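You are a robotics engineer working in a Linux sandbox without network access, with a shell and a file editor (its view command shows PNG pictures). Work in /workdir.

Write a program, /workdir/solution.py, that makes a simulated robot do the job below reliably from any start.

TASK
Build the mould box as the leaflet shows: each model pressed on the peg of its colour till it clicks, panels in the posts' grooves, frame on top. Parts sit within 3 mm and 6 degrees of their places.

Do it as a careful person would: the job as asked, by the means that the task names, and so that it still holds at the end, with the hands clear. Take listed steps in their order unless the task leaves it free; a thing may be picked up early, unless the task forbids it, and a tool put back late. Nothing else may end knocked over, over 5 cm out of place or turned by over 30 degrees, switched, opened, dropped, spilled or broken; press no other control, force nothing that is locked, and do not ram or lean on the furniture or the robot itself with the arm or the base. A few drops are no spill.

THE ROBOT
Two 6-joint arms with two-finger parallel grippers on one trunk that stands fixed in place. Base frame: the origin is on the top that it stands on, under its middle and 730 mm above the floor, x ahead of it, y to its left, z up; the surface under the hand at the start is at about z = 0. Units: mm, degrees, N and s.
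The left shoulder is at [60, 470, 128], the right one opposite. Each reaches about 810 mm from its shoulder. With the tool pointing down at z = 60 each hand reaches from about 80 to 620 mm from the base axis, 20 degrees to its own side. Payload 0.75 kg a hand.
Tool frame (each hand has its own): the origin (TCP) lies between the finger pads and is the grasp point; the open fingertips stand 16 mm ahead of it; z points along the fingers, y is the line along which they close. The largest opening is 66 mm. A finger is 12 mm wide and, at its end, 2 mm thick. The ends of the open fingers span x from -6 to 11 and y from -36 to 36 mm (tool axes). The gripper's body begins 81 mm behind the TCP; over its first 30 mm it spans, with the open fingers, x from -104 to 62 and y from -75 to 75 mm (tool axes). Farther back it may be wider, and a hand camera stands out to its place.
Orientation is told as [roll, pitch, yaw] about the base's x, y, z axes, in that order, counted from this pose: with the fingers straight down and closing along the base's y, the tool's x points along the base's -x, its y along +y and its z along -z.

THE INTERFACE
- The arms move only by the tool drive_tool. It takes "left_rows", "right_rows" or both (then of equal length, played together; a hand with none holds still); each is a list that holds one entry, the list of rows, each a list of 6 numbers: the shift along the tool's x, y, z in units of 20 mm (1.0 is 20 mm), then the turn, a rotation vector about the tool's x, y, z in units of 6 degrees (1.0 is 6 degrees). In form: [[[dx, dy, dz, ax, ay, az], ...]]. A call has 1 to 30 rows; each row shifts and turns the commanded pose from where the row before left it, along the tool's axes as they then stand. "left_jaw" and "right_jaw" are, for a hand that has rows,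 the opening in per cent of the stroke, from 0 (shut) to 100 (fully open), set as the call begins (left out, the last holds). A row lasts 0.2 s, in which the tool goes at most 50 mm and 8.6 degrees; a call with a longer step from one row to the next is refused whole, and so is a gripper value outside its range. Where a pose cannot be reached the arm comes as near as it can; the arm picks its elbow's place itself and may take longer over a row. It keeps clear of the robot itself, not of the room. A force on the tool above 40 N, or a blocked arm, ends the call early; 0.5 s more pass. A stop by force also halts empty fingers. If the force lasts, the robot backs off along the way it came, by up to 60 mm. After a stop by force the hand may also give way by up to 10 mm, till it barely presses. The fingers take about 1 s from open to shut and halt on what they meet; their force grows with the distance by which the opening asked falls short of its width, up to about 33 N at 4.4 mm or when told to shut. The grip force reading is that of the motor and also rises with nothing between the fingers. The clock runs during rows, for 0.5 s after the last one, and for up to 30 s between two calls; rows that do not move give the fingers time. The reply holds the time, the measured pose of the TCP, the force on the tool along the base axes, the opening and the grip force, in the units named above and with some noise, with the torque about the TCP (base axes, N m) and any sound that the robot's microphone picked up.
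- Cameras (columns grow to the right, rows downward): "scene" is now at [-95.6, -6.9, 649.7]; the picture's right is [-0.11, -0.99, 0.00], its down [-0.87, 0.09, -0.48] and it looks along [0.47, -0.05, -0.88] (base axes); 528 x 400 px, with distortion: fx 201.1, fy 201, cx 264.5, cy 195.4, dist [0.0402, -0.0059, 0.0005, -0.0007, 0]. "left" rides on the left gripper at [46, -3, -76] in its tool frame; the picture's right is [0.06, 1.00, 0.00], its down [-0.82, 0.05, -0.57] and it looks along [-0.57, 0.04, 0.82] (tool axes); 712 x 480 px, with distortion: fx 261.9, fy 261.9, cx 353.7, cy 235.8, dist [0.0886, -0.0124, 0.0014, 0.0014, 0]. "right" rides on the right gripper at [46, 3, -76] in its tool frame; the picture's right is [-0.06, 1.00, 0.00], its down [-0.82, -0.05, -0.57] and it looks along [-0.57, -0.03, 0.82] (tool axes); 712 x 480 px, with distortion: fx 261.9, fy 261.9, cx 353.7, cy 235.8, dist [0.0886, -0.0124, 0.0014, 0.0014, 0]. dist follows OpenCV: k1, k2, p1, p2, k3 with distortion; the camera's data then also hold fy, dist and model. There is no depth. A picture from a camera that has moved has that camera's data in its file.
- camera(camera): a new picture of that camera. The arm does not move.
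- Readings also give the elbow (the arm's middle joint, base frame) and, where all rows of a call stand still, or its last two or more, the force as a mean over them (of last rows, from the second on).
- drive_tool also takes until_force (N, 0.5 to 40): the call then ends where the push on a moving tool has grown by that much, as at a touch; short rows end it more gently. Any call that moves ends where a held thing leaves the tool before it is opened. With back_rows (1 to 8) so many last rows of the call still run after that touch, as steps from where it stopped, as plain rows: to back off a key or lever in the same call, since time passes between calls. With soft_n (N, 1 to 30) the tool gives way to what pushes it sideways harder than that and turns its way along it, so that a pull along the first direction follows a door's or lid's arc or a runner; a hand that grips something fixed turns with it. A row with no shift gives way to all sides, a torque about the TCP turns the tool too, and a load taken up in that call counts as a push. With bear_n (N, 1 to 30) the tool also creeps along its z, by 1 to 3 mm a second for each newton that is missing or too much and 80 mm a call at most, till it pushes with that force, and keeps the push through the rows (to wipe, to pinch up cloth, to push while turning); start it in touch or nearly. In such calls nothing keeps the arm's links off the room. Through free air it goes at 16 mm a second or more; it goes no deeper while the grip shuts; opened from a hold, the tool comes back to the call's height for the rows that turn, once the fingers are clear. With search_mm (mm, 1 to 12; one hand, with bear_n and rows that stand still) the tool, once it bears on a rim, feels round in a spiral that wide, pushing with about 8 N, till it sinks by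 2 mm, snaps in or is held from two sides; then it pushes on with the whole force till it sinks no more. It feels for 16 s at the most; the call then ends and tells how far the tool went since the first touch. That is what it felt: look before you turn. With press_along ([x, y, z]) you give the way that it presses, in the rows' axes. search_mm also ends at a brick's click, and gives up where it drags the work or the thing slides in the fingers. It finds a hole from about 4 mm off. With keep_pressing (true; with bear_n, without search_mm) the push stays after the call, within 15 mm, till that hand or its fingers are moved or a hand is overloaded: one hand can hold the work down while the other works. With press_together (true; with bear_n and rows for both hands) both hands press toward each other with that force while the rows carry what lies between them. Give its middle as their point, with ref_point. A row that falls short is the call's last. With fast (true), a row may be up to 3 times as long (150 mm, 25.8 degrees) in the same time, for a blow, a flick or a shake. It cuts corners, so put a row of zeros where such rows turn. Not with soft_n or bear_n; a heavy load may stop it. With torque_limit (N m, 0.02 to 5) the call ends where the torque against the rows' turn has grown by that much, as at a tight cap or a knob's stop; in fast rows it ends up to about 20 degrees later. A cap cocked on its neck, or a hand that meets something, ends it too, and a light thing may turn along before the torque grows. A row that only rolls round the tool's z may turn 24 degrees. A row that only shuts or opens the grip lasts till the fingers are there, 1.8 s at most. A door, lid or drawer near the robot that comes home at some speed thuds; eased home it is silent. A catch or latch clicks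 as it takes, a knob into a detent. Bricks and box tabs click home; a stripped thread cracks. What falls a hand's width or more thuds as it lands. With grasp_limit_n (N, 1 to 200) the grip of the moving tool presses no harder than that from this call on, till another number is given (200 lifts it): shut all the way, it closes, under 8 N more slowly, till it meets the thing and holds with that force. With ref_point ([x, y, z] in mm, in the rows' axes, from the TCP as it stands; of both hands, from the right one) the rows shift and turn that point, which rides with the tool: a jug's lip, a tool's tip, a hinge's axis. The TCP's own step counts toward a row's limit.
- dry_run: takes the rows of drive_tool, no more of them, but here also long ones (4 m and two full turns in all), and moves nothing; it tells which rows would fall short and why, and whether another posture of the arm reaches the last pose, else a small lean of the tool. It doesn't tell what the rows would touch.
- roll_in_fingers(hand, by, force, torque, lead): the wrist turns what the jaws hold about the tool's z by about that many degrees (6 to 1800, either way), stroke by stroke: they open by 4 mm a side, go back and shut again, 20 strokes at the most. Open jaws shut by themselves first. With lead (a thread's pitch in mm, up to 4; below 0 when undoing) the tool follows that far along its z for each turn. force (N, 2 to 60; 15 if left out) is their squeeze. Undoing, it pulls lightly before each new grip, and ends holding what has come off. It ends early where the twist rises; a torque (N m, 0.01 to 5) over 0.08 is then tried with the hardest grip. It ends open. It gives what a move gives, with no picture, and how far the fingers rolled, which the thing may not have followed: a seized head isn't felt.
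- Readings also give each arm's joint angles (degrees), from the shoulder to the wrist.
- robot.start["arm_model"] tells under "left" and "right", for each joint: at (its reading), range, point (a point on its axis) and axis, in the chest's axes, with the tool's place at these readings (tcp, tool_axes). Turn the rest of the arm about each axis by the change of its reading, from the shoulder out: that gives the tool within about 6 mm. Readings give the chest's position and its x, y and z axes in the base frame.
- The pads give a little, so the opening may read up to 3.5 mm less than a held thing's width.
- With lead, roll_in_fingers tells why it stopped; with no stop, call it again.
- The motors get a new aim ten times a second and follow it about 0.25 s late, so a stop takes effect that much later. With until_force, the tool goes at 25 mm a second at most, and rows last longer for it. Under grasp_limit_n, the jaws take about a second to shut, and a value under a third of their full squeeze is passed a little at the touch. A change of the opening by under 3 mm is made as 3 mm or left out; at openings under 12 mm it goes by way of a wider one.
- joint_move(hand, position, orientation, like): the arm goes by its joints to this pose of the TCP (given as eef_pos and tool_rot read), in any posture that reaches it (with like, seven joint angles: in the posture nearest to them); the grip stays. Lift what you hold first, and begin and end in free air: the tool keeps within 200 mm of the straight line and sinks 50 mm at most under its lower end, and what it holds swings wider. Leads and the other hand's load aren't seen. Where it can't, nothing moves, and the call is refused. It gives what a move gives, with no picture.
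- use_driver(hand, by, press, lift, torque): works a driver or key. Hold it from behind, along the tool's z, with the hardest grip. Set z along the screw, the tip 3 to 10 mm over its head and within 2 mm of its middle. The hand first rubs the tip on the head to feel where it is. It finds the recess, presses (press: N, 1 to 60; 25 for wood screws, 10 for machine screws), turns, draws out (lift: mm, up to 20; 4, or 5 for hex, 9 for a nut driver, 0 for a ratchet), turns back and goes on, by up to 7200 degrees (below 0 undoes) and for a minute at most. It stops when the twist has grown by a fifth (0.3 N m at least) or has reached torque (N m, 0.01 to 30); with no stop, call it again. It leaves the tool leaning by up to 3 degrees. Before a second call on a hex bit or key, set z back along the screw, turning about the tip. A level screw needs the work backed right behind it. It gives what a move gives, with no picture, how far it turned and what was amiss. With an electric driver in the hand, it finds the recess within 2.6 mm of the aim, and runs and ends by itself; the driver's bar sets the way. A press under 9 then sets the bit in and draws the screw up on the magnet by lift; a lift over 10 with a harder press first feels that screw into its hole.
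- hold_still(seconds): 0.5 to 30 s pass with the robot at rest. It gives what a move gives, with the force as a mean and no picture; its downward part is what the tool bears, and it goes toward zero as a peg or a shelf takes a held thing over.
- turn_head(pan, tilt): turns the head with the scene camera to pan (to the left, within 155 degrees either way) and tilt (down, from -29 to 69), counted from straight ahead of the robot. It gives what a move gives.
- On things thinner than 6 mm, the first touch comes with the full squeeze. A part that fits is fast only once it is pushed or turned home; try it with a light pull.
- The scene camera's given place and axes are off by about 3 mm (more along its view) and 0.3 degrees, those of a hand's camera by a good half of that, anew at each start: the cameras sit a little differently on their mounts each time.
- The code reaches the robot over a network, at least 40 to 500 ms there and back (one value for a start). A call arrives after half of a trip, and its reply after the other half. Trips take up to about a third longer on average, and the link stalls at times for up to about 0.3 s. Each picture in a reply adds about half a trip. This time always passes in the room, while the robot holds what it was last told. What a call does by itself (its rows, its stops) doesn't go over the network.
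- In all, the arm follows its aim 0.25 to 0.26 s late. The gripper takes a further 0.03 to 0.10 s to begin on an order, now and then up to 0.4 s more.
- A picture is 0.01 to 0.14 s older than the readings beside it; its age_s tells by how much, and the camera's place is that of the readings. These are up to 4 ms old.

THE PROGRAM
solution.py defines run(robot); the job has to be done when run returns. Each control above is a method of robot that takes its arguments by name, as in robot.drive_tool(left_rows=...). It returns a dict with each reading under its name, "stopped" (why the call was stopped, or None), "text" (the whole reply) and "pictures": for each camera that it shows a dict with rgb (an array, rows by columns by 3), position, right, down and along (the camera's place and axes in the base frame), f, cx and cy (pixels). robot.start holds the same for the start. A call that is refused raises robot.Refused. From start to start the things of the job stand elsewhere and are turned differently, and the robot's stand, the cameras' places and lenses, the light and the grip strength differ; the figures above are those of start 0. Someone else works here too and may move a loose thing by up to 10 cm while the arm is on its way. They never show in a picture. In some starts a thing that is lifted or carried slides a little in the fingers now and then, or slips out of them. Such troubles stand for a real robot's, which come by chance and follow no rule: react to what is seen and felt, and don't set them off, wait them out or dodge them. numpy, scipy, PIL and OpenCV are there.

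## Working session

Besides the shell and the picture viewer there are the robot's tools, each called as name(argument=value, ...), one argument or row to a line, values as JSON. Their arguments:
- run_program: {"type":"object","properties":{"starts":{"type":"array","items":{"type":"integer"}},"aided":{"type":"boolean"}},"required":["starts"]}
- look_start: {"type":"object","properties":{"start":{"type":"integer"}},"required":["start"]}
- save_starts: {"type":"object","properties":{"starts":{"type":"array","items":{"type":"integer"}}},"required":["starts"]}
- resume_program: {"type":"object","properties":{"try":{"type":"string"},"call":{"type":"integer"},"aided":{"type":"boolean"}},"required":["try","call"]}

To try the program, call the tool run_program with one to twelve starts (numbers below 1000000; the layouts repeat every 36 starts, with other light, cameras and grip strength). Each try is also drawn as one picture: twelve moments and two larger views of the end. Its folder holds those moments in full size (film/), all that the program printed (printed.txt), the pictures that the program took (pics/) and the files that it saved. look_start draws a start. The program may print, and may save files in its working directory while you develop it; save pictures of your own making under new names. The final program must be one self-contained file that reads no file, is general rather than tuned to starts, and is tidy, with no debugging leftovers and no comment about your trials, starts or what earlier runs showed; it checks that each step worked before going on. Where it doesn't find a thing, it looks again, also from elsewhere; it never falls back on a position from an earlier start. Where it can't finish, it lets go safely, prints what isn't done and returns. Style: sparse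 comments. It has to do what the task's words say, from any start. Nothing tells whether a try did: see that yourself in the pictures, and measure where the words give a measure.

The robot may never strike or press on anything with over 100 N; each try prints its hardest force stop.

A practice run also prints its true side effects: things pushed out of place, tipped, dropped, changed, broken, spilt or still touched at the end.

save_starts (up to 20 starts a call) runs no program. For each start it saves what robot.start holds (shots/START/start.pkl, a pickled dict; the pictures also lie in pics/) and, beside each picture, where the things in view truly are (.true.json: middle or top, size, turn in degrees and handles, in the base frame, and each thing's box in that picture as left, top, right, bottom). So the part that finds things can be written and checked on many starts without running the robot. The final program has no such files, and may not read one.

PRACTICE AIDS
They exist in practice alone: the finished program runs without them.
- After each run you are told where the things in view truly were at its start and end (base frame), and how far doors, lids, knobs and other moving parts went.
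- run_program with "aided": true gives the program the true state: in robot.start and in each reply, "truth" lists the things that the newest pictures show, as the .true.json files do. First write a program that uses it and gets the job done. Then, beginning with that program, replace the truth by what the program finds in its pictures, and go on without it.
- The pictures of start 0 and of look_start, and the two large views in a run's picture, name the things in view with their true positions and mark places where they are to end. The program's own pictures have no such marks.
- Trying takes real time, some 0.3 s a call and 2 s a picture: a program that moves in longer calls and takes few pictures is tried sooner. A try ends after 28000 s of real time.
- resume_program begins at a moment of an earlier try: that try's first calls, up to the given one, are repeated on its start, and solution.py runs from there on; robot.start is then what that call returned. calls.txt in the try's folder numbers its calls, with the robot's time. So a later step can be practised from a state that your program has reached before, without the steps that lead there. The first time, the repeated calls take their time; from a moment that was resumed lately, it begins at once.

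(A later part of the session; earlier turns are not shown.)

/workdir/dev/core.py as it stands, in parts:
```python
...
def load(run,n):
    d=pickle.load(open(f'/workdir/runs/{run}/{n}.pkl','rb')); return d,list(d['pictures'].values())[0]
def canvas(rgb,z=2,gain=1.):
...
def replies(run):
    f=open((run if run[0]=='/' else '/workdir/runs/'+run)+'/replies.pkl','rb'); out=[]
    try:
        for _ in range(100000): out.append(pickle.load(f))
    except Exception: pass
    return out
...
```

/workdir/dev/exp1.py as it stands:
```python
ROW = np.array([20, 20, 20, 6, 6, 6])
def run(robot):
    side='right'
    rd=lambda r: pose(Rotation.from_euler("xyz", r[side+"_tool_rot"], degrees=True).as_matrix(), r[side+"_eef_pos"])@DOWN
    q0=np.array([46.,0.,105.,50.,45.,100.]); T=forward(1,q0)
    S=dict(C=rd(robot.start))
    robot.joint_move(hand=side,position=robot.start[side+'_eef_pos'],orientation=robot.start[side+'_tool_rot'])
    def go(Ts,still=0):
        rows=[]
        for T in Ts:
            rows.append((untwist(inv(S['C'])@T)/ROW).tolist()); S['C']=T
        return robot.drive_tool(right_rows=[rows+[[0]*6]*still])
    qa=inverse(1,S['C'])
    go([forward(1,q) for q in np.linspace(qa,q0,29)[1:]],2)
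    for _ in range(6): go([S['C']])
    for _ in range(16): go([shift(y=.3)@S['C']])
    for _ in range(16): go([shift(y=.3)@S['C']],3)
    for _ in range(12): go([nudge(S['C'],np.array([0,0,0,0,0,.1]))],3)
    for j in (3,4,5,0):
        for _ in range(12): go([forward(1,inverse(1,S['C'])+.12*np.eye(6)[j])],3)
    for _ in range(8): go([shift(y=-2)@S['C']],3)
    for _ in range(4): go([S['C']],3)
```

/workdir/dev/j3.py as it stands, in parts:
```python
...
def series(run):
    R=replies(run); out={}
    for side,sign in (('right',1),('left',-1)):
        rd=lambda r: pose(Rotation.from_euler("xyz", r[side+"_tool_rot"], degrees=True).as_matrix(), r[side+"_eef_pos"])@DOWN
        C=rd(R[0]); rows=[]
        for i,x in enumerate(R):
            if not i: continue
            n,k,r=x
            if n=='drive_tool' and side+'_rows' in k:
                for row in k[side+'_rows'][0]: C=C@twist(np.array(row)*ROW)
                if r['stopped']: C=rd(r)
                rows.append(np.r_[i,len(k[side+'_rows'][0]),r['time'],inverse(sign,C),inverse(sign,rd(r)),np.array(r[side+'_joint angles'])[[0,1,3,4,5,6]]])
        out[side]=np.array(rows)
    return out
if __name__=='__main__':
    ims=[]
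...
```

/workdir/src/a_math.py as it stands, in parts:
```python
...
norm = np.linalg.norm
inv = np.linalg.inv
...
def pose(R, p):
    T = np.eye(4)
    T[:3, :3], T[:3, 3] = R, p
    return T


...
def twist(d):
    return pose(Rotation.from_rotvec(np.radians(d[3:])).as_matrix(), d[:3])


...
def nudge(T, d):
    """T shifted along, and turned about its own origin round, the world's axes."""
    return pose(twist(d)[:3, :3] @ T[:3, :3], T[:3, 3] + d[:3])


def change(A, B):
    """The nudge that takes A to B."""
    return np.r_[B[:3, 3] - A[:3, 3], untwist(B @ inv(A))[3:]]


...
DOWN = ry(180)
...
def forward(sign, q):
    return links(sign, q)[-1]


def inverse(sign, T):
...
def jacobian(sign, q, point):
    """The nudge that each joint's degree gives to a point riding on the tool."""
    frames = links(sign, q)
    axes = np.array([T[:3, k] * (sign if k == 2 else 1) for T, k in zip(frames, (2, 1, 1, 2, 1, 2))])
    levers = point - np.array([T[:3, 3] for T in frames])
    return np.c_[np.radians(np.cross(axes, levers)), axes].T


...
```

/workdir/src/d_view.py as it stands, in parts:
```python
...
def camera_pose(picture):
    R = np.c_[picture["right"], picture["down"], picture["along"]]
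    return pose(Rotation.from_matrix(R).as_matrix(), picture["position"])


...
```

```bash
cd /workdir/dev && cat > j5.py <<'E'
from core import *
def series(run,side='right'):
    R=replies(run); sign=1 if side=='right' else -1
    rd=lambda r: pose(Rotation.from_euler("xyz", r[side+"_tool_rot"], degrees=True).as_matrix(), r[side+"_eef_pos"])@DOWN
    C=rd(R[0]); out=[]
    for i,x in enumerate(R):
        if not i: continue
        n,k,r=x
        if n=='drive_tool' and side+'_rows' in k:
            Cs=[]
            for row in k[side+'_rows'][0]: C=C@twist(np.array(row)*ROW); Cs.append(C)
            if r['stopped']: C=rd(r)
            q=inverse(sign,rd(r)); J=np.array(r[side+'_joint angles'])[[0,1,3,4,5,6]]
            Jc=jacobian(sign,q,rd(r)[:3,3]); tau=np.degrees(Jc[:3]).T@np.array(r[side+'_force'])/1000+Jc[3:].T@np.array(r[side+'_moment'])
            out.append(dict(i=i,t=r['time'],Cs=Cs,c=inverse(sign,C),q=q,J=J,tau=tau,stopped=r['stopped'],r=r))
    return out
if __name__=='__main__':
    S=series(sys.argv[1])
    for s in S[int(sys.argv[2]):int(sys.argv[3])]:
        spring=-np.degrees(s['tau']/STIFFNESS); aim=(s['q']+s['J'])/2+spring
        print(s['i'],'spring',spring,'aim-c',aim-s['c'],'cart',change(forward(1,s['c']),forward(1,aim)).round(1))
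    print(S[50]['r']['text'])
E
python3 j5.py 012_start1 20 112
```

```text
22 spring [ 0.42 -0.2  -0.27  0.18 -0.31 -0.36] aim-c [ 0.36  0.96  0.31  0.06 -0.12 -0.29] cart [-1.9  2.  -9.7 -0.8  0.6  0.4]
23 spring [ 0.68 -0.23 -0.37  0.37 -0.62  0.22] aim-c [ 0.59  0.87  0.27  0.34 -0.43  0.17] cart [-2.8  3.7 -8.  -0.5  0.9  0.1]
24 spring [ 0.41 -0.06 -0.18  0.14 -0.53 -0.15] aim-c [ 0.29  1.02  0.48  0.12 -0.32 -0.17] cart [ -1.2   1.6 -11.2  -0.9   0.8   0.1]
25 spring [-0.03 -0.1  -0.15  0.08 -0.42 -0.1 ] aim-c [-0.13  0.94  0.48  0.05 -0.19 -0.14] cart [  1.3  -0.5 -10.8  -0.9   0.8  -0.2]
26 spring [ 0.15 -0.17 -0.26  0.19 -0.53 -0.02] aim-c [ 0.03  0.82  0.39  0.16 -0.27 -0.09] cart [ 0.5  0.5 -8.9 -0.7  0.7 -0.2]
27 spring [ 0.18 -0.11 -0.14  0.09 -0.38 -0.12] aim-c [ 0.14  0.83  0.57  0.07 -0.19 -0.08] cart [ -0.9   0.3 -10.5  -0.9   0.8   0. ]
28 spring [ 0.77 -0.21 -0.18  0.19 -0.02 -0.06] aim-c [0.72 0.6  0.52 0.14 0.14 0.  ] cart [-6.4  2.4 -8.5 -0.8  0.9  0.8]
29 spring [ 0.03 -0.12 -0.19  0.14 -0.37  0.04] aim-c [-0.02  0.69  0.48  0.08 -0.11  0.06] cart [ 0.  -0.3 -8.7 -0.8  0.8 -0.2]
30 spring [-0.14 -0.2  -0.25  0.13 -0.41 -0.16] aim-c [-0.2   0.56  0.45  0.06 -0.17 -0.12] cart [ 1.5 -1.1 -7.4 -0.6  0.5 -0.3]
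31 spring [ 0.42 -0.18 -0.43  0.34 -0.97 -0.09] aim-c [ 0.35  0.54  0.25  0.21 -0.71  0.06] cart [-0.3  2.3 -5.1 -0.2  0.3 -0.3]
32 spring [-0.01 -0.22 -0.39  0.25 -0.85 -0.16] aim-c [-0.1   0.43  0.35  0.18 -0.64 -0.07] cart [ 2.3 -0.1 -5.1 -0.2  0.2 -0.6]
33 spring [-0.22 -0.16 -0.27  0.13 -0.66 -0.28] aim-c [-0.35  0.46  0.43  0.08 -0.43 -0.24] cart [ 3.4 -1.6 -6.3 -0.5  0.2 -0.5]
34 spring [ 0.45  0.05 -0.08  0.08 -0.34 -0.13] aim-c [ 0.31  0.62  0.66  0.01 -0.14 -0.07] cart [-2.7  0.5 -9.6 -0.9  0.7  0.3]
35 spring [ 0.71 -0.03 -0.18  0.18 -0.53 -0.23] aim-c [ 0.62  0.48  0.59  0.1  -0.33 -0.18] cart [-4.4  2.1 -7.6 -0.6  0.5  0.5]
36 spring [ 0.15 -0.06 -0.47  0.31 -1.51 -0.18] aim-c [ 0.04  0.44  0.18  0.23 -1.27 -0.11] cart [ 3.8  1.4 -3.3  0.1 -0.2 -0.9]
37 spring [-0.03 -0.09 -0.47  0.3  -1.44 -0.09] aim-c [-0.12  0.38  0.18  0.2  -1.18 -0.02] cart [ 4.5  0.6 -2.9  0.1 -0.2 -1. ]
38 spring [-0.95 -0.12 -0.44  0.19 -1.47 -0.1 ] aim-c [-1.09  0.3   0.22  0.2  -1.25 -0.19] cart [11.6 -3.8 -2.5  0.2 -0.4 -1.9]
39 spring [-0.28 -0.03 -0.32  0.18 -1.11  0.03] aim-c [-0.43  0.33  0.37  0.17 -0.93 -0.04] cart [ 5.5 -1.5 -4.2 -0.1  0.  -1.1]
40 spring [ 0.25 -0.13 -0.38  0.24 -0.91 -0.38] aim-c [ 0.1   0.22  0.26  0.08 -0.67 -0.24] cart [ 1.   0.6 -2.8 -0.1 -0.2 -0.3]
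41 spring [-0.33 -0.06 -0.31  0.15 -0.95 -0.11] aim-c [-0.4   0.27  0.36  0.01 -0.84  0.07] cart [ 5.1 -1.7 -3.9 -0.2 -0.  -1.1]
42 spring [ 0.19 -0.06 -0.28  0.21 -0.74  0.04] aim-c [ 0.17  0.24  0.35  0.01 -0.73  0.37] cart [ 0.6  0.7 -3.7 -0.2  0.3 -0.6]
43 spring [-0.12 -0.03 -0.06  0.   -0.24 -0.17] aim-c [-0.11  0.25  0.58 -0.25 -0.32  0.28] cart [ 1.  -1.8 -6.3 -0.7  0.4 -0.5]
44 spring [-0.62  0.01 -0.13  0.09 -0.39  0.31] aim-c [-0.57  0.29  0.53 -0.17 -0.52  0.29] cart [ 5.  -3.3 -5.9 -0.5  0.4 -1.1]
45 spring [-0.6   0.05 -0.11  0.04 -0.42 -0.04] aim-c [-0.54  0.29  0.61 -0.18 -0.61 -0.03] cart [ 4.9 -3.3 -6.4 -0.6  0.1 -0.9]
46 spring [-0.31 -0.01 -0.08  0.07 -0.19  0.27] aim-c [-0.21  0.2   0.61 -0.21 -0.47  0.36] cart [ 2.  -2.2 -5.9 -0.6  0.4 -0.7]
47 spring [-0.39  0.02 -0.07  0.04 -0.14  0.15] aim-c [-0.25  0.19  0.67 -0.28 -0.54  0.35] cart [ 2.4 -2.6 -6.3 -0.6  0.4 -0.8]
48 spring [-0.51  0.01 -0.13  0.08 -0.44  0.08] aim-c [-0.34  0.15  0.64 -0.29 -0.93  0.39] cart [ 4.4 -2.7 -5.4 -0.5  0.1 -1.2]
49 spring [-1.15 -0.04 -0.34  0.17 -1.08  0.16] aim-c [-1.02  0.08  0.38 -0.25 -1.11  0.51] cart [10.4 -4.9 -2.7 -0.1 -0.1 -2.1]
50 spring [-0.96 -0.09 -0.47  0.29 -1.33  0.26] aim-c [-0.8   0.    0.21 -0.19 -1.43  0.75] cart [10.2 -3.3 -0.5  0.2 -0.2 -2.3]
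51 spring [-0.83 -0.01 -0.21  0.11 -0.82  0.2 ] aim-c [-0.66  0.06  0.48 -0.41 -1.    0.8 ] cart [ 7.3 -3.9 -3.7 -0.3  0.1 -1.8]
52 spring [-1.84  0.03 -0.42  0.17 -1.72  0.3 ] aim-c [-1.76  0.07  0.29  0.05 -1.56  0.2 ] cart [17.2 -7.2 -1.1  0.3 -0.5 -3. ]
53 spring [-1.27  0.02 -0.39  0.18 -1.48  0.12] aim-c [-1.24  0.08  0.24 -0.08 -1.3   0.03] cart [12.9 -5.1 -1.3  0.2 -0.6 -2.2]
54 spring [-1.01 -0.01 -0.4   0.2  -1.36 -0.03] aim-c [-0.99  0.11  0.13 -0.2  -1.16 -0.09] cart [10.9 -3.9 -1.1  0.1 -0.7 -1.7]
55 spring [-0.6  -0.01 -0.38  0.14 -1.24 -0.36] aim-c [-0.57  0.11  0.16 -0.33 -1.08 -0.27] cart [ 7.7 -2.4 -1.6 -0.1 -0.9 -1.1]
56 spring [-0.59  0.01 -0.23  0.14 -1.02  0.08] aim-c [-0.5   0.14  0.27 -0.39 -0.85  0.49] cart [ 6.3 -2.6 -3.  -0.3 -0.1 -1.3]
57 spring [ 0.14 -0.01 -0.16  0.2  -0.5   0.38] aim-c [ 0.22  0.15  0.27 -0.43 -0.29  0.74] cart [-0.8  0.  -3.7 -0.5  0.4 -0.3]
58 spring [-0.26  0.02 -0.14  0.13 -0.67  0.24] aim-c [-0.17  0.19  0.26 -0.63 -0.45  0.62] cart [ 2.8 -1.7 -4.2 -0.6  0.1 -0.7]
59 spring [-0.01  0.06 -0.21  0.2  -0.9   0.4 ] aim-c [ 0.1   0.23  0.18 -0.7  -0.69  0.81] cart [ 1.9 -0.3 -3.9 -0.5  0.  -0.7]
60 spring [-0.57 -0.   -0.3   0.24 -0.87  0.49] aim-c [-0.47  0.18  0.02 -0.5  -0.55  0.89] cart [ 5.8 -2.1 -2.1 -0.3  0.2 -1.3]
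61 spring [-0.63  0.08 -0.23  0.16 -0.96  0.42] aim-c [-0.52  0.33  0.05 -0.7  -0.63  0.84] cart [ 6.7 -2.5 -3.9 -0.6  0.1 -1.3]
62 spring [-1.15 -0.02 -0.37  0.24 -1.26  0.4 ] aim-c [-1.05  0.24 -0.07 -0.67 -0.94  0.75] cart [11.7 -4.4 -1.9 -0.3 -0.3 -2. ]
63 spring [-0.64  0.03 -0.05  0.04 -0.6   0.45] aim-c [-0.54  0.29  0.25 -0.78 -0.3   0.91] cart [ 5.3 -3.5 -5.3 -0.8  0.4 -1.1]
64 spring [ 0.1   0.19  0.07 -0.01 -0.4   0.23] aim-c [ 0.2   0.44  0.4  -0.71 -0.16  0.66] cart [-0.8 -0.5 -7.6 -1.   0.5 -0.1]
65 spring [-0.35  0.13  0.08 -0.07 -0.28  0.1 ] aim-c [-0.26  0.39  0.41 -0.71 -0.22  0.53] cart [ 2.6 -2.5 -7.2 -1.   0.3 -0.6]
66 spring [ 0.44  0.06  0.16 -0.05  0.23 -0.17] aim-c [ 0.54  0.33  0.5  -0.68  0.16  0.23] cart [-4.7  0.3 -7.6 -1.1  0.4  0.7]
67 spring [ 0.29  0.21  0.41 -0.25  0.65  0.25] aim-c [ 0.42  0.46  0.76 -0.98  0.41  0.77] cart [ -5.   -1.4 -11.2  -1.7   1.    0.5]
68 spring [ 0.72  0.17  0.24 -0.05  0.31  0.4 ] aim-c [ 0.84  0.46  0.6  -0.76  0.    0.9 ] cart [-6.5  1.4 -9.4 -1.3  0.9  0.5]
69 spring [ 0.    0.02 -0.16  0.13 -0.36 -0.15] aim-c [ 0.1   0.33  0.22  0.12 -0.25 -0.32] cart [-0.1  0.6 -3.8 -0.2  0.1  0.1]
70 spring [ 0.07  0.15  0.03 -0.03 -0.18  0.01] aim-c [ 0.18  0.44  0.45 -0.04 -0.26 -0.14] cart [-1.   0.3 -6.6 -0.6  0.3  0.1]
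71 spring [ 0.58  0.07  0.05 -0.01  0.22 -0.02] aim-c [ 0.7   0.42  0.45 -0.15  0.02 -0.14] cart [-5.6  2.  -6.9 -0.7  0.4  0.8]
72 spring [-1.01 -0.02 -0.29  0.1  -0.96  0.08] aim-c [-0.92  0.36  0.08 -0.12 -0.81  0.23] cart [ 9.7 -3.2 -3.1 -0.2 -0.1 -1.6]
73 spring [ 0.51  0.02  0.08 -0.02  0.32  0.02] aim-c [ 0.6   0.4   0.45 -0.23  0.35  0.16] cart [-6.   1.2 -7.1 -0.9  0.7  0.8]
74 spring [ 0.09  0.01  0.05 -0.05  0.19 -0.11] aim-c [ 0.21  0.38  0.42 -0.35  0.05  0.14] cart [-2.  -0.3 -6.8 -0.8  0.4  0.3]
75 spring [ 0.18  0.09  0.15 -0.16  0.4  -0.18] aim-c [ 0.3   0.46  0.55 -0.69  0.15  0.24] cart [-2.9 -0.8 -8.9 -1.2  0.5  0.4]
76 spring [ 0.46 -0.01  0.04 -0.    0.41 -0.12] aim-c [ 0.57  0.38  0.41 -0.52  0.09  0.28] cart [-4.6  0.9 -7.  -1.   0.4  0.6]
77 spring [ 0.81  0.1   0.28 -0.13  0.88 -0.06] aim-c [ 0.93  0.49  0.68 -0.68  0.59  0.2 ] cart [ -9.3   1.1 -10.5  -1.5   0.8   1.4]
78 spring [ 0.81  0.08  0.26 -0.14  0.86 -0.14] aim-c [ 0.89  0.49  0.68 -0.66  0.65 -0.04] cart [ -9.2   0.9 -10.5  -1.5   0.7   1.6]
79 spring [-0.41  0.09  0.04 -0.    0.07  0.36] aim-c [-0.32  0.5   0.5  -0.16  0.05  0.35] cart [ 1.6 -2.3 -7.9 -0.9  0.9 -0.5]
80 spring [-1.03  0.1   0.01 -0.11 -0.31 -0.01] aim-c [-0.94  0.51  0.48 -0.26 -0.33 -0.15] cart [ 7.5 -4.7 -7.7 -0.8  0.2 -1. ]
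81 spring [-0.5   0.01 -0.01  0.    0.01  0.12] aim-c [-0.39  0.41  0.48 -0.16 -0.01 -0.09] cart [ 2.3 -2.6 -7.  -0.7  0.4 -0.3]
82 spring [-0.7   0.1   0.06 -0.12 -0.09 -0.05] aim-c [-0.61  0.51  0.55 -0.28 -0.1  -0.41] cart [ 4.2 -3.7 -8.4 -0.9  0.2 -0.4]
83 spring [ 0.56 -0.09 -0.22  0.22 -0.13 -0.04] aim-c [ 0.64  0.33  0.24 -0.35 -0.1   0.53] cart [-4.3  2.  -4.9 -0.6  0.5  0.3]
84 spring [-0.18 -0.04 -0.22  0.16 -0.48  0.11] aim-c [-0.09  0.38  0.23 -0.42 -0.45  0.58] cart [ 2.4 -0.7 -5.1 -0.6  0.3 -0.7]
85 spring [-0.8  -0.05 -0.16 -0.01 -0.42 -0.21] aim-c [-0.72  0.39  0.2  -0.57 -0.33  0.1 ] cart [ 6.8 -3.6 -5.4 -0.7 -0.1 -0.9]
86 spring [-0.21  0.03 -0.06  0.06 -0.15  0.14] aim-c [-0.12  0.46  0.31 -0.52 -0.1   0.47] cart [ 1.4 -1.4 -6.9 -0.9  0.5 -0.4]
87 spring [ 0.21 -0.01 -0.07  0.12  0.01  0.26] aim-c [ 0.31  0.43  0.29 -0.47  0.11  0.48] cart [-2.4  0.3 -6.5 -0.9  0.6  0.2]
88 spring [-0.36  0.02 -0.1   0.08 -0.37  0.22] aim-c [-0.27  0.45  0.25 -0.52 -0.26  0.33] cart [ 3.2 -1.8 -6.2 -0.8  0.2 -0.5]
89 spring [-0.65 -0.02 -0.1   0.07 -0.32  0.28] aim-c [-0.67  0.43  0.24 -0.53 -0.21  0.39] cart [ 5.9 -3.5 -6.  -0.8  0.3 -0.9]
90 spring [ 0.48  0.01  0.13 -0.    0.34  0.18] aim-c [ 0.31  0.47  0.47 -0.45  0.49  0.19] cart [-4.1 -0.5 -8.3 -1.2  0.8  0.7]
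91 spring [ 0.6   0.01  0.08 -0.02  0.29 -0.14] aim-c [ 0.54  0.48  0.42 -0.48  0.33  0.02] cart [-5.1  0.7 -8.  -1.1  0.5  0.9]
92 spring [ 0.66  0.11  0.21 -0.03  0.5   0.4 ] aim-c [ 0.59  0.56  0.56 -0.51  0.56  0.66] cart [-6.5  0.4 -9.9 -1.4  1.2  0.7]
93 spring [ 0.08  0.11  0.18 -0.11  0.23  0.28] aim-c [-0.1   0.56  0.59 -0.58  0.27  0.53] cart [ -0.5  -2.3 -10.   -1.3   0.9  -0.1]
94 spring [ 0.08 -0.01 -0.06  0.12  0.1   0.35] aim-c [-0.13  0.44  0.37 -0.14  0.25  0.27] cart [-0.1 -1.4 -6.5 -0.8  0.8 -0.1]
95 spring [-0.08  0.05 -0.05  0.06 -0.3   0.12] aim-c [-0.29  0.53  0.36 -0.19 -0.12  0.05] cart [ 2.4 -1.6 -7.1 -0.7  0.4 -0.4]
96 spring [0.92 0.02 0.03 0.08 0.11 0.05] aim-c [ 0.81  0.48  0.46 -0.14  0.22  0.03] cart [-7.2  2.2 -7.5 -0.9  0.7  1. ]
97 spring [ 0.34  0.14  0.22 -0.12  0.12  0.17] aim-c [ 0.18  0.6   0.68 -0.32  0.21  0.14] cart [ -2.7  -1.  -10.4  -1.2   0.9   0.3]
98 spring [-0.1   0.08  0.1  -0.12 -0.13 -0.03] aim-c [-0.1   0.55  0.54 -0.41 -0.11  0.31] cart [ 0.8 -1.6 -8.9 -1.1  0.6 -0.3]
99 spring [ 0.7   0.01  0.03  0.02  0.04 -0.06] aim-c [ 0.61  0.48  0.48 -0.28 -0.02  0.31] cart [-4.8  1.4 -7.7 -0.9  0.7  0.5]
100 spring [-0.26  0.   -0.25  0.19 -0.66  0.09] aim-c [-0.41  0.5   0.2   0.08 -0.53  0.25] cart [ 4.8 -1.  -4.9 -0.3  0.4 -1. ]
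101 spring [ 0.05  0.1   0.35 -0.23  1.06  0.12] aim-c [ 0.13  0.85  0.48 -0.25  1.14  0.04] cart [ -4.7  -1.2 -11.5  -1.5   1.4   1. ]
102 spring [ 0.44  0.11  0.56 -0.31  1.8   0.36] aim-c [ 0.57  1.13  0.71 -0.39  1.82  0.39] cart [-10.3  -0.6 -16.   -2.2   2.3   1.8]
103 spring [ 0.75  0.01  0.47 -0.22  1.88  0.31] aim-c [ 0.85  1.3   0.69 -0.3   1.96  0.32] cart [-12.7   0.7 -17.   -2.3   2.5   2.2]
104 spring [ 1.2  -0.1   0.53 -0.25  2.5   0.03] aim-c [ 1.34  1.41  0.67 -0.42  2.52  0.12] cart [-17.8   1.9 -18.2  -2.6   2.6   3.3]
105 spring [ 1.03 -0.1   0.51 -0.25  2.44  0.23] aim-c [ 1.18  1.67  0.58 -0.49  2.54  0.39] cart [-16.2   1.7 -19.7  -2.8   2.9   3. ]
106 spring [ 0.9  -0.21  0.45 -0.2   2.42  0.25] aim-c [ 1.    1.66  0.57 -0.31  2.45  0.23] cart [-14.6   1.5 -19.1  -2.6   2.9   2.8]
107 spring [ 0.77 -0.16  0.44 -0.22  2.27  0.1 ] aim-c [ 0.8   1.69  0.57 -0.34  2.37  0.1 ] cart [-12.9   0.8 -19.3  -2.6   2.8   2.6]
108 spring [ 1.04 -0.11  0.51 -0.22  2.42  0.18] aim-c [ 1.1   1.77  0.62 -0.4   2.53  0.21] cart [-15.6   1.6 -20.4  -2.8   3.    3. ]
109 spring [ 0.37 -0.16  0.4  -0.25  2.03  0.03] aim-c [ 0.43  1.63  0.57 -0.42  2.1   0.09] cart [ -9.4  -0.5 -18.8  -2.5   2.5   2.1]
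110 spring [ 0.52 -0.22  0.23 -0.1   1.74  0.04] aim-c [ 0.51  1.56  0.44 -0.27  1.97  0.06] cart [ -9.3   0.5 -17.   -2.2   2.4   2. ]
111 spring [ 0.14 -0.14  0.26 -0.17  1.45 -0.02] aim-c [ 0.13  1.58  0.47 -0.34  1.69  0.01] cart [ -5.7  -0.9 -17.3  -2.2   2.2   1.5]
112 spring [ 0.63 -0.28  0.11  0.03  1.48  0.  ] aim-c [ 0.56  1.42  0.32 -0.1   1.73  0.04] cart [ -8.9   1.3 -14.6  -1.9   2.2   1.9]
time: 66.8
left_eef_pos: [341.7, 92.4, 249.8]
left_tool_rot: [0.7, 0.3, -0.2]
left_force: [0.0, 0.8, 0.0]
left_mean force: [-0.02, -0.03, -0.19]
left_moment: [0.02, 0.02, 0.0]
left_grip_width: 66.1
left_grasp_force: 0.0
left_joint angles: [53.3, 25.7, 0.0, 49.5, -0.1, 105.6, 53.1]
left_elbow: [170.2, 323.0, 373.0]
right_eef_pos: [300.9, -54.5, 220.5]
right_tool_rot: [10.3, 50.1, -75.1]
right_force: [-5.6, -3.5, -1.2]
right_mean force: [-3.94, -2.9, -1.38]
right_moment: [0.0, -0.15, -0.1]
right_grip_width: 66.1
right_grasp_force: 0.2
right_joint angles: [46.8, 1.7, 0.0, 103.7, 49.8, 45.8, 99.8]
right_elbow: [107.0, -420.0, 426.1]
right joints allow a turn about the tool's z of: [70.0, -270.0]
chest position: [0.0, -0.1, 127.9]
chest axes: [[1.0, 0.0, 0.0], [0.0, 1.0, 0.0], [0.0, 0.0, 1.0]]
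head pan, tilt: [0.3, 55.3]
```

```bash
cd /workdir/dev && cat > cam1.py <<'E'
from core import *
for run in sys.argv[1:]:
  R=replies(run)
  for side,sign in (('right',1),('left',-1)):
    rd=lambda r: pose(Rotation.from_euler("xyz", r[side+"_tool_rot"], degrees=True).as_matrix(), r[side+"_eef_pos"])@DOWN
    P=[(rd(R[0]),camera_pose(R[0]['pictures'][side]))]
    for a,b in zip(R[1:],R[2:]):
        if b[0]=='camera' and b[1]['camera']==side and a[0]=='drive_tool':
            T=rd(a[2])
            if all(norm(change(T,p[0]))>10 for p in P): P.append((T,camera_pose(b[2]['pictures'][side])))
    m0=inv(P[0][0])@P[0][1]
    def f(x): return np.concatenate([change(nudge(T@m0@twist(x[:6]),x[6:]),C)*[1,1,1,3,3,3] for T,C in P])
    s=least_squares(f,np.zeros(12)); print(run,side,len(P),'mount',(m0@twist(s.x[:6]))[:3,3],s.x[3:6],'world',s.x[6:],'rms',s.fun.reshape(-1,6).std(0)/[1,1,1,3,3,3])
E
python3 cam1.py 011_start1 011_start13 011_start6; grep -h calibration ../runs/011_start*/log.txt | awk '{print}' | cut -c1-150 | sed -n '7p;14p;21p;28p;35p;42p'; python3 - <<'E'
from core import *
R=replies('011_start1'); print([t for t in R[66][2]['truth'] if 'cask' in t['name'] or 'base' in t['name']])
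E
```

```text
011_start1 right 14 mount [ 46.49   2.92 -75.95] [0.   0.02 0.08] world [-1.63 -0.17  0.46 -0.02  0.03  0.05] rms [0.26 0.18 0.38 0.05 0.06 0.06]
011_start1 left 8 mount [ 46.49  -2.7  -76.06] [-0.08 -0.06  0.04] world [-0.83  0.23 -0.82 -0.03  0.02  0.05] rms [0.12 0.13 0.2  0.03 0.04 0.02]
011_start13 right 16 mount [ 46.53   2.82 -75.98] [ 0.09 -0.07  0.02] world [-1.   -1.49  0.69  0.06 -0.07  0.01] rms [0.18 0.19 0.17 0.03 0.03 0.04]
011_start13 left 8 mount [ 46.44  -2.8  -75.88] [ 0.03 -0.03 -0.  ] world [-0.82 -0.47 -0.73  0.07 -0.05  0.  ] rms [0.13 0.12 0.25 0.04 0.02 0.04]
011_start6 right 16 mount [ 46.49   2.86 -76.15] [-0.03  0.07  0.04] world [-1.76  0.37  0.31 -0.05  0.03  0.04] rms [0.24 0.22 0.51 0.05 0.06 0.05]
011_start6 left 8 mount [ 46.43  -2.78 -75.96] [-0.05 -0.06  0.12] world [-0.93  0.53 -0.93 -0.02  0.02  0.12] rms [0.19 0.16 0.35 0.03 0.03 0.05]
  27   77.2 calibration right base [ 0.86  0.28 -0.31 -1.28 -2.15 -0.97] [ 0.02 -0.87  3.21 -0.02  0.03  0.01] [1.06 1.09 1.66 1.17 1.52 0.99 0.94] [[
  50  140.3 calibration left slotted block [-1.26 -0.18  0.37  2.58 -1.06  1.81] [-0.78  0.8  -2.56 -0.05 -0.09 -0.06] [1.31 0.51 1.32 1.4  1.74 1.21 
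  25   69.1 calibration right base [-0.33 -0.09  0.21 -0.16  1.26  0.86] [-0.77  0.56  0.41 -0.09 -0.05 -0.01] [1.26 0.9  1.07 0.95 1.05 1.65 1.46] [[
  49  135.8 calibration left slotted block [ 0.51  0.7  -0.18 -2.88  1.92  0.28] [ 2.55  1.39  1.39  0.08 -0.05 -0.07] [1.99 2.03 1.83 2.98 2.19 1.56 
  30   85.9 calibration right base [-0.29 -0.    0.11  1.46 -0.4  -0.84] [ 1.13 -1.48  2.18 -0.2   0.06  0.02] [0.96 0.65 0.89 0.69 1.   1.19 1.15] [[
  50  144.5 calibration left slotted block [ 0.86  0.19 -0.07 -2.68  0.03 -0.5 ] [-0.23  0.54 -1.19  0.1  -0.11 -0.07] [1.09 1.36 1.02 1.55 0.67 1.16 
[{'name': 'mould base', 'centre': [334.0, -52.0, 12.0], 'size': [190.0, 150.0, 23.0], 'yaw': -141.0, 'tilt': 0, 'foot_top_z': [0.0, 23.0]}, {'name': 'model cask', 'centre': [334.0, -51.0, 61.0], 'size': [24.0, 24.0, 35.0], 'yaw': -97.0, 'tilt': 4, 'foot_top_z': [43.0, 79.0]}]
```

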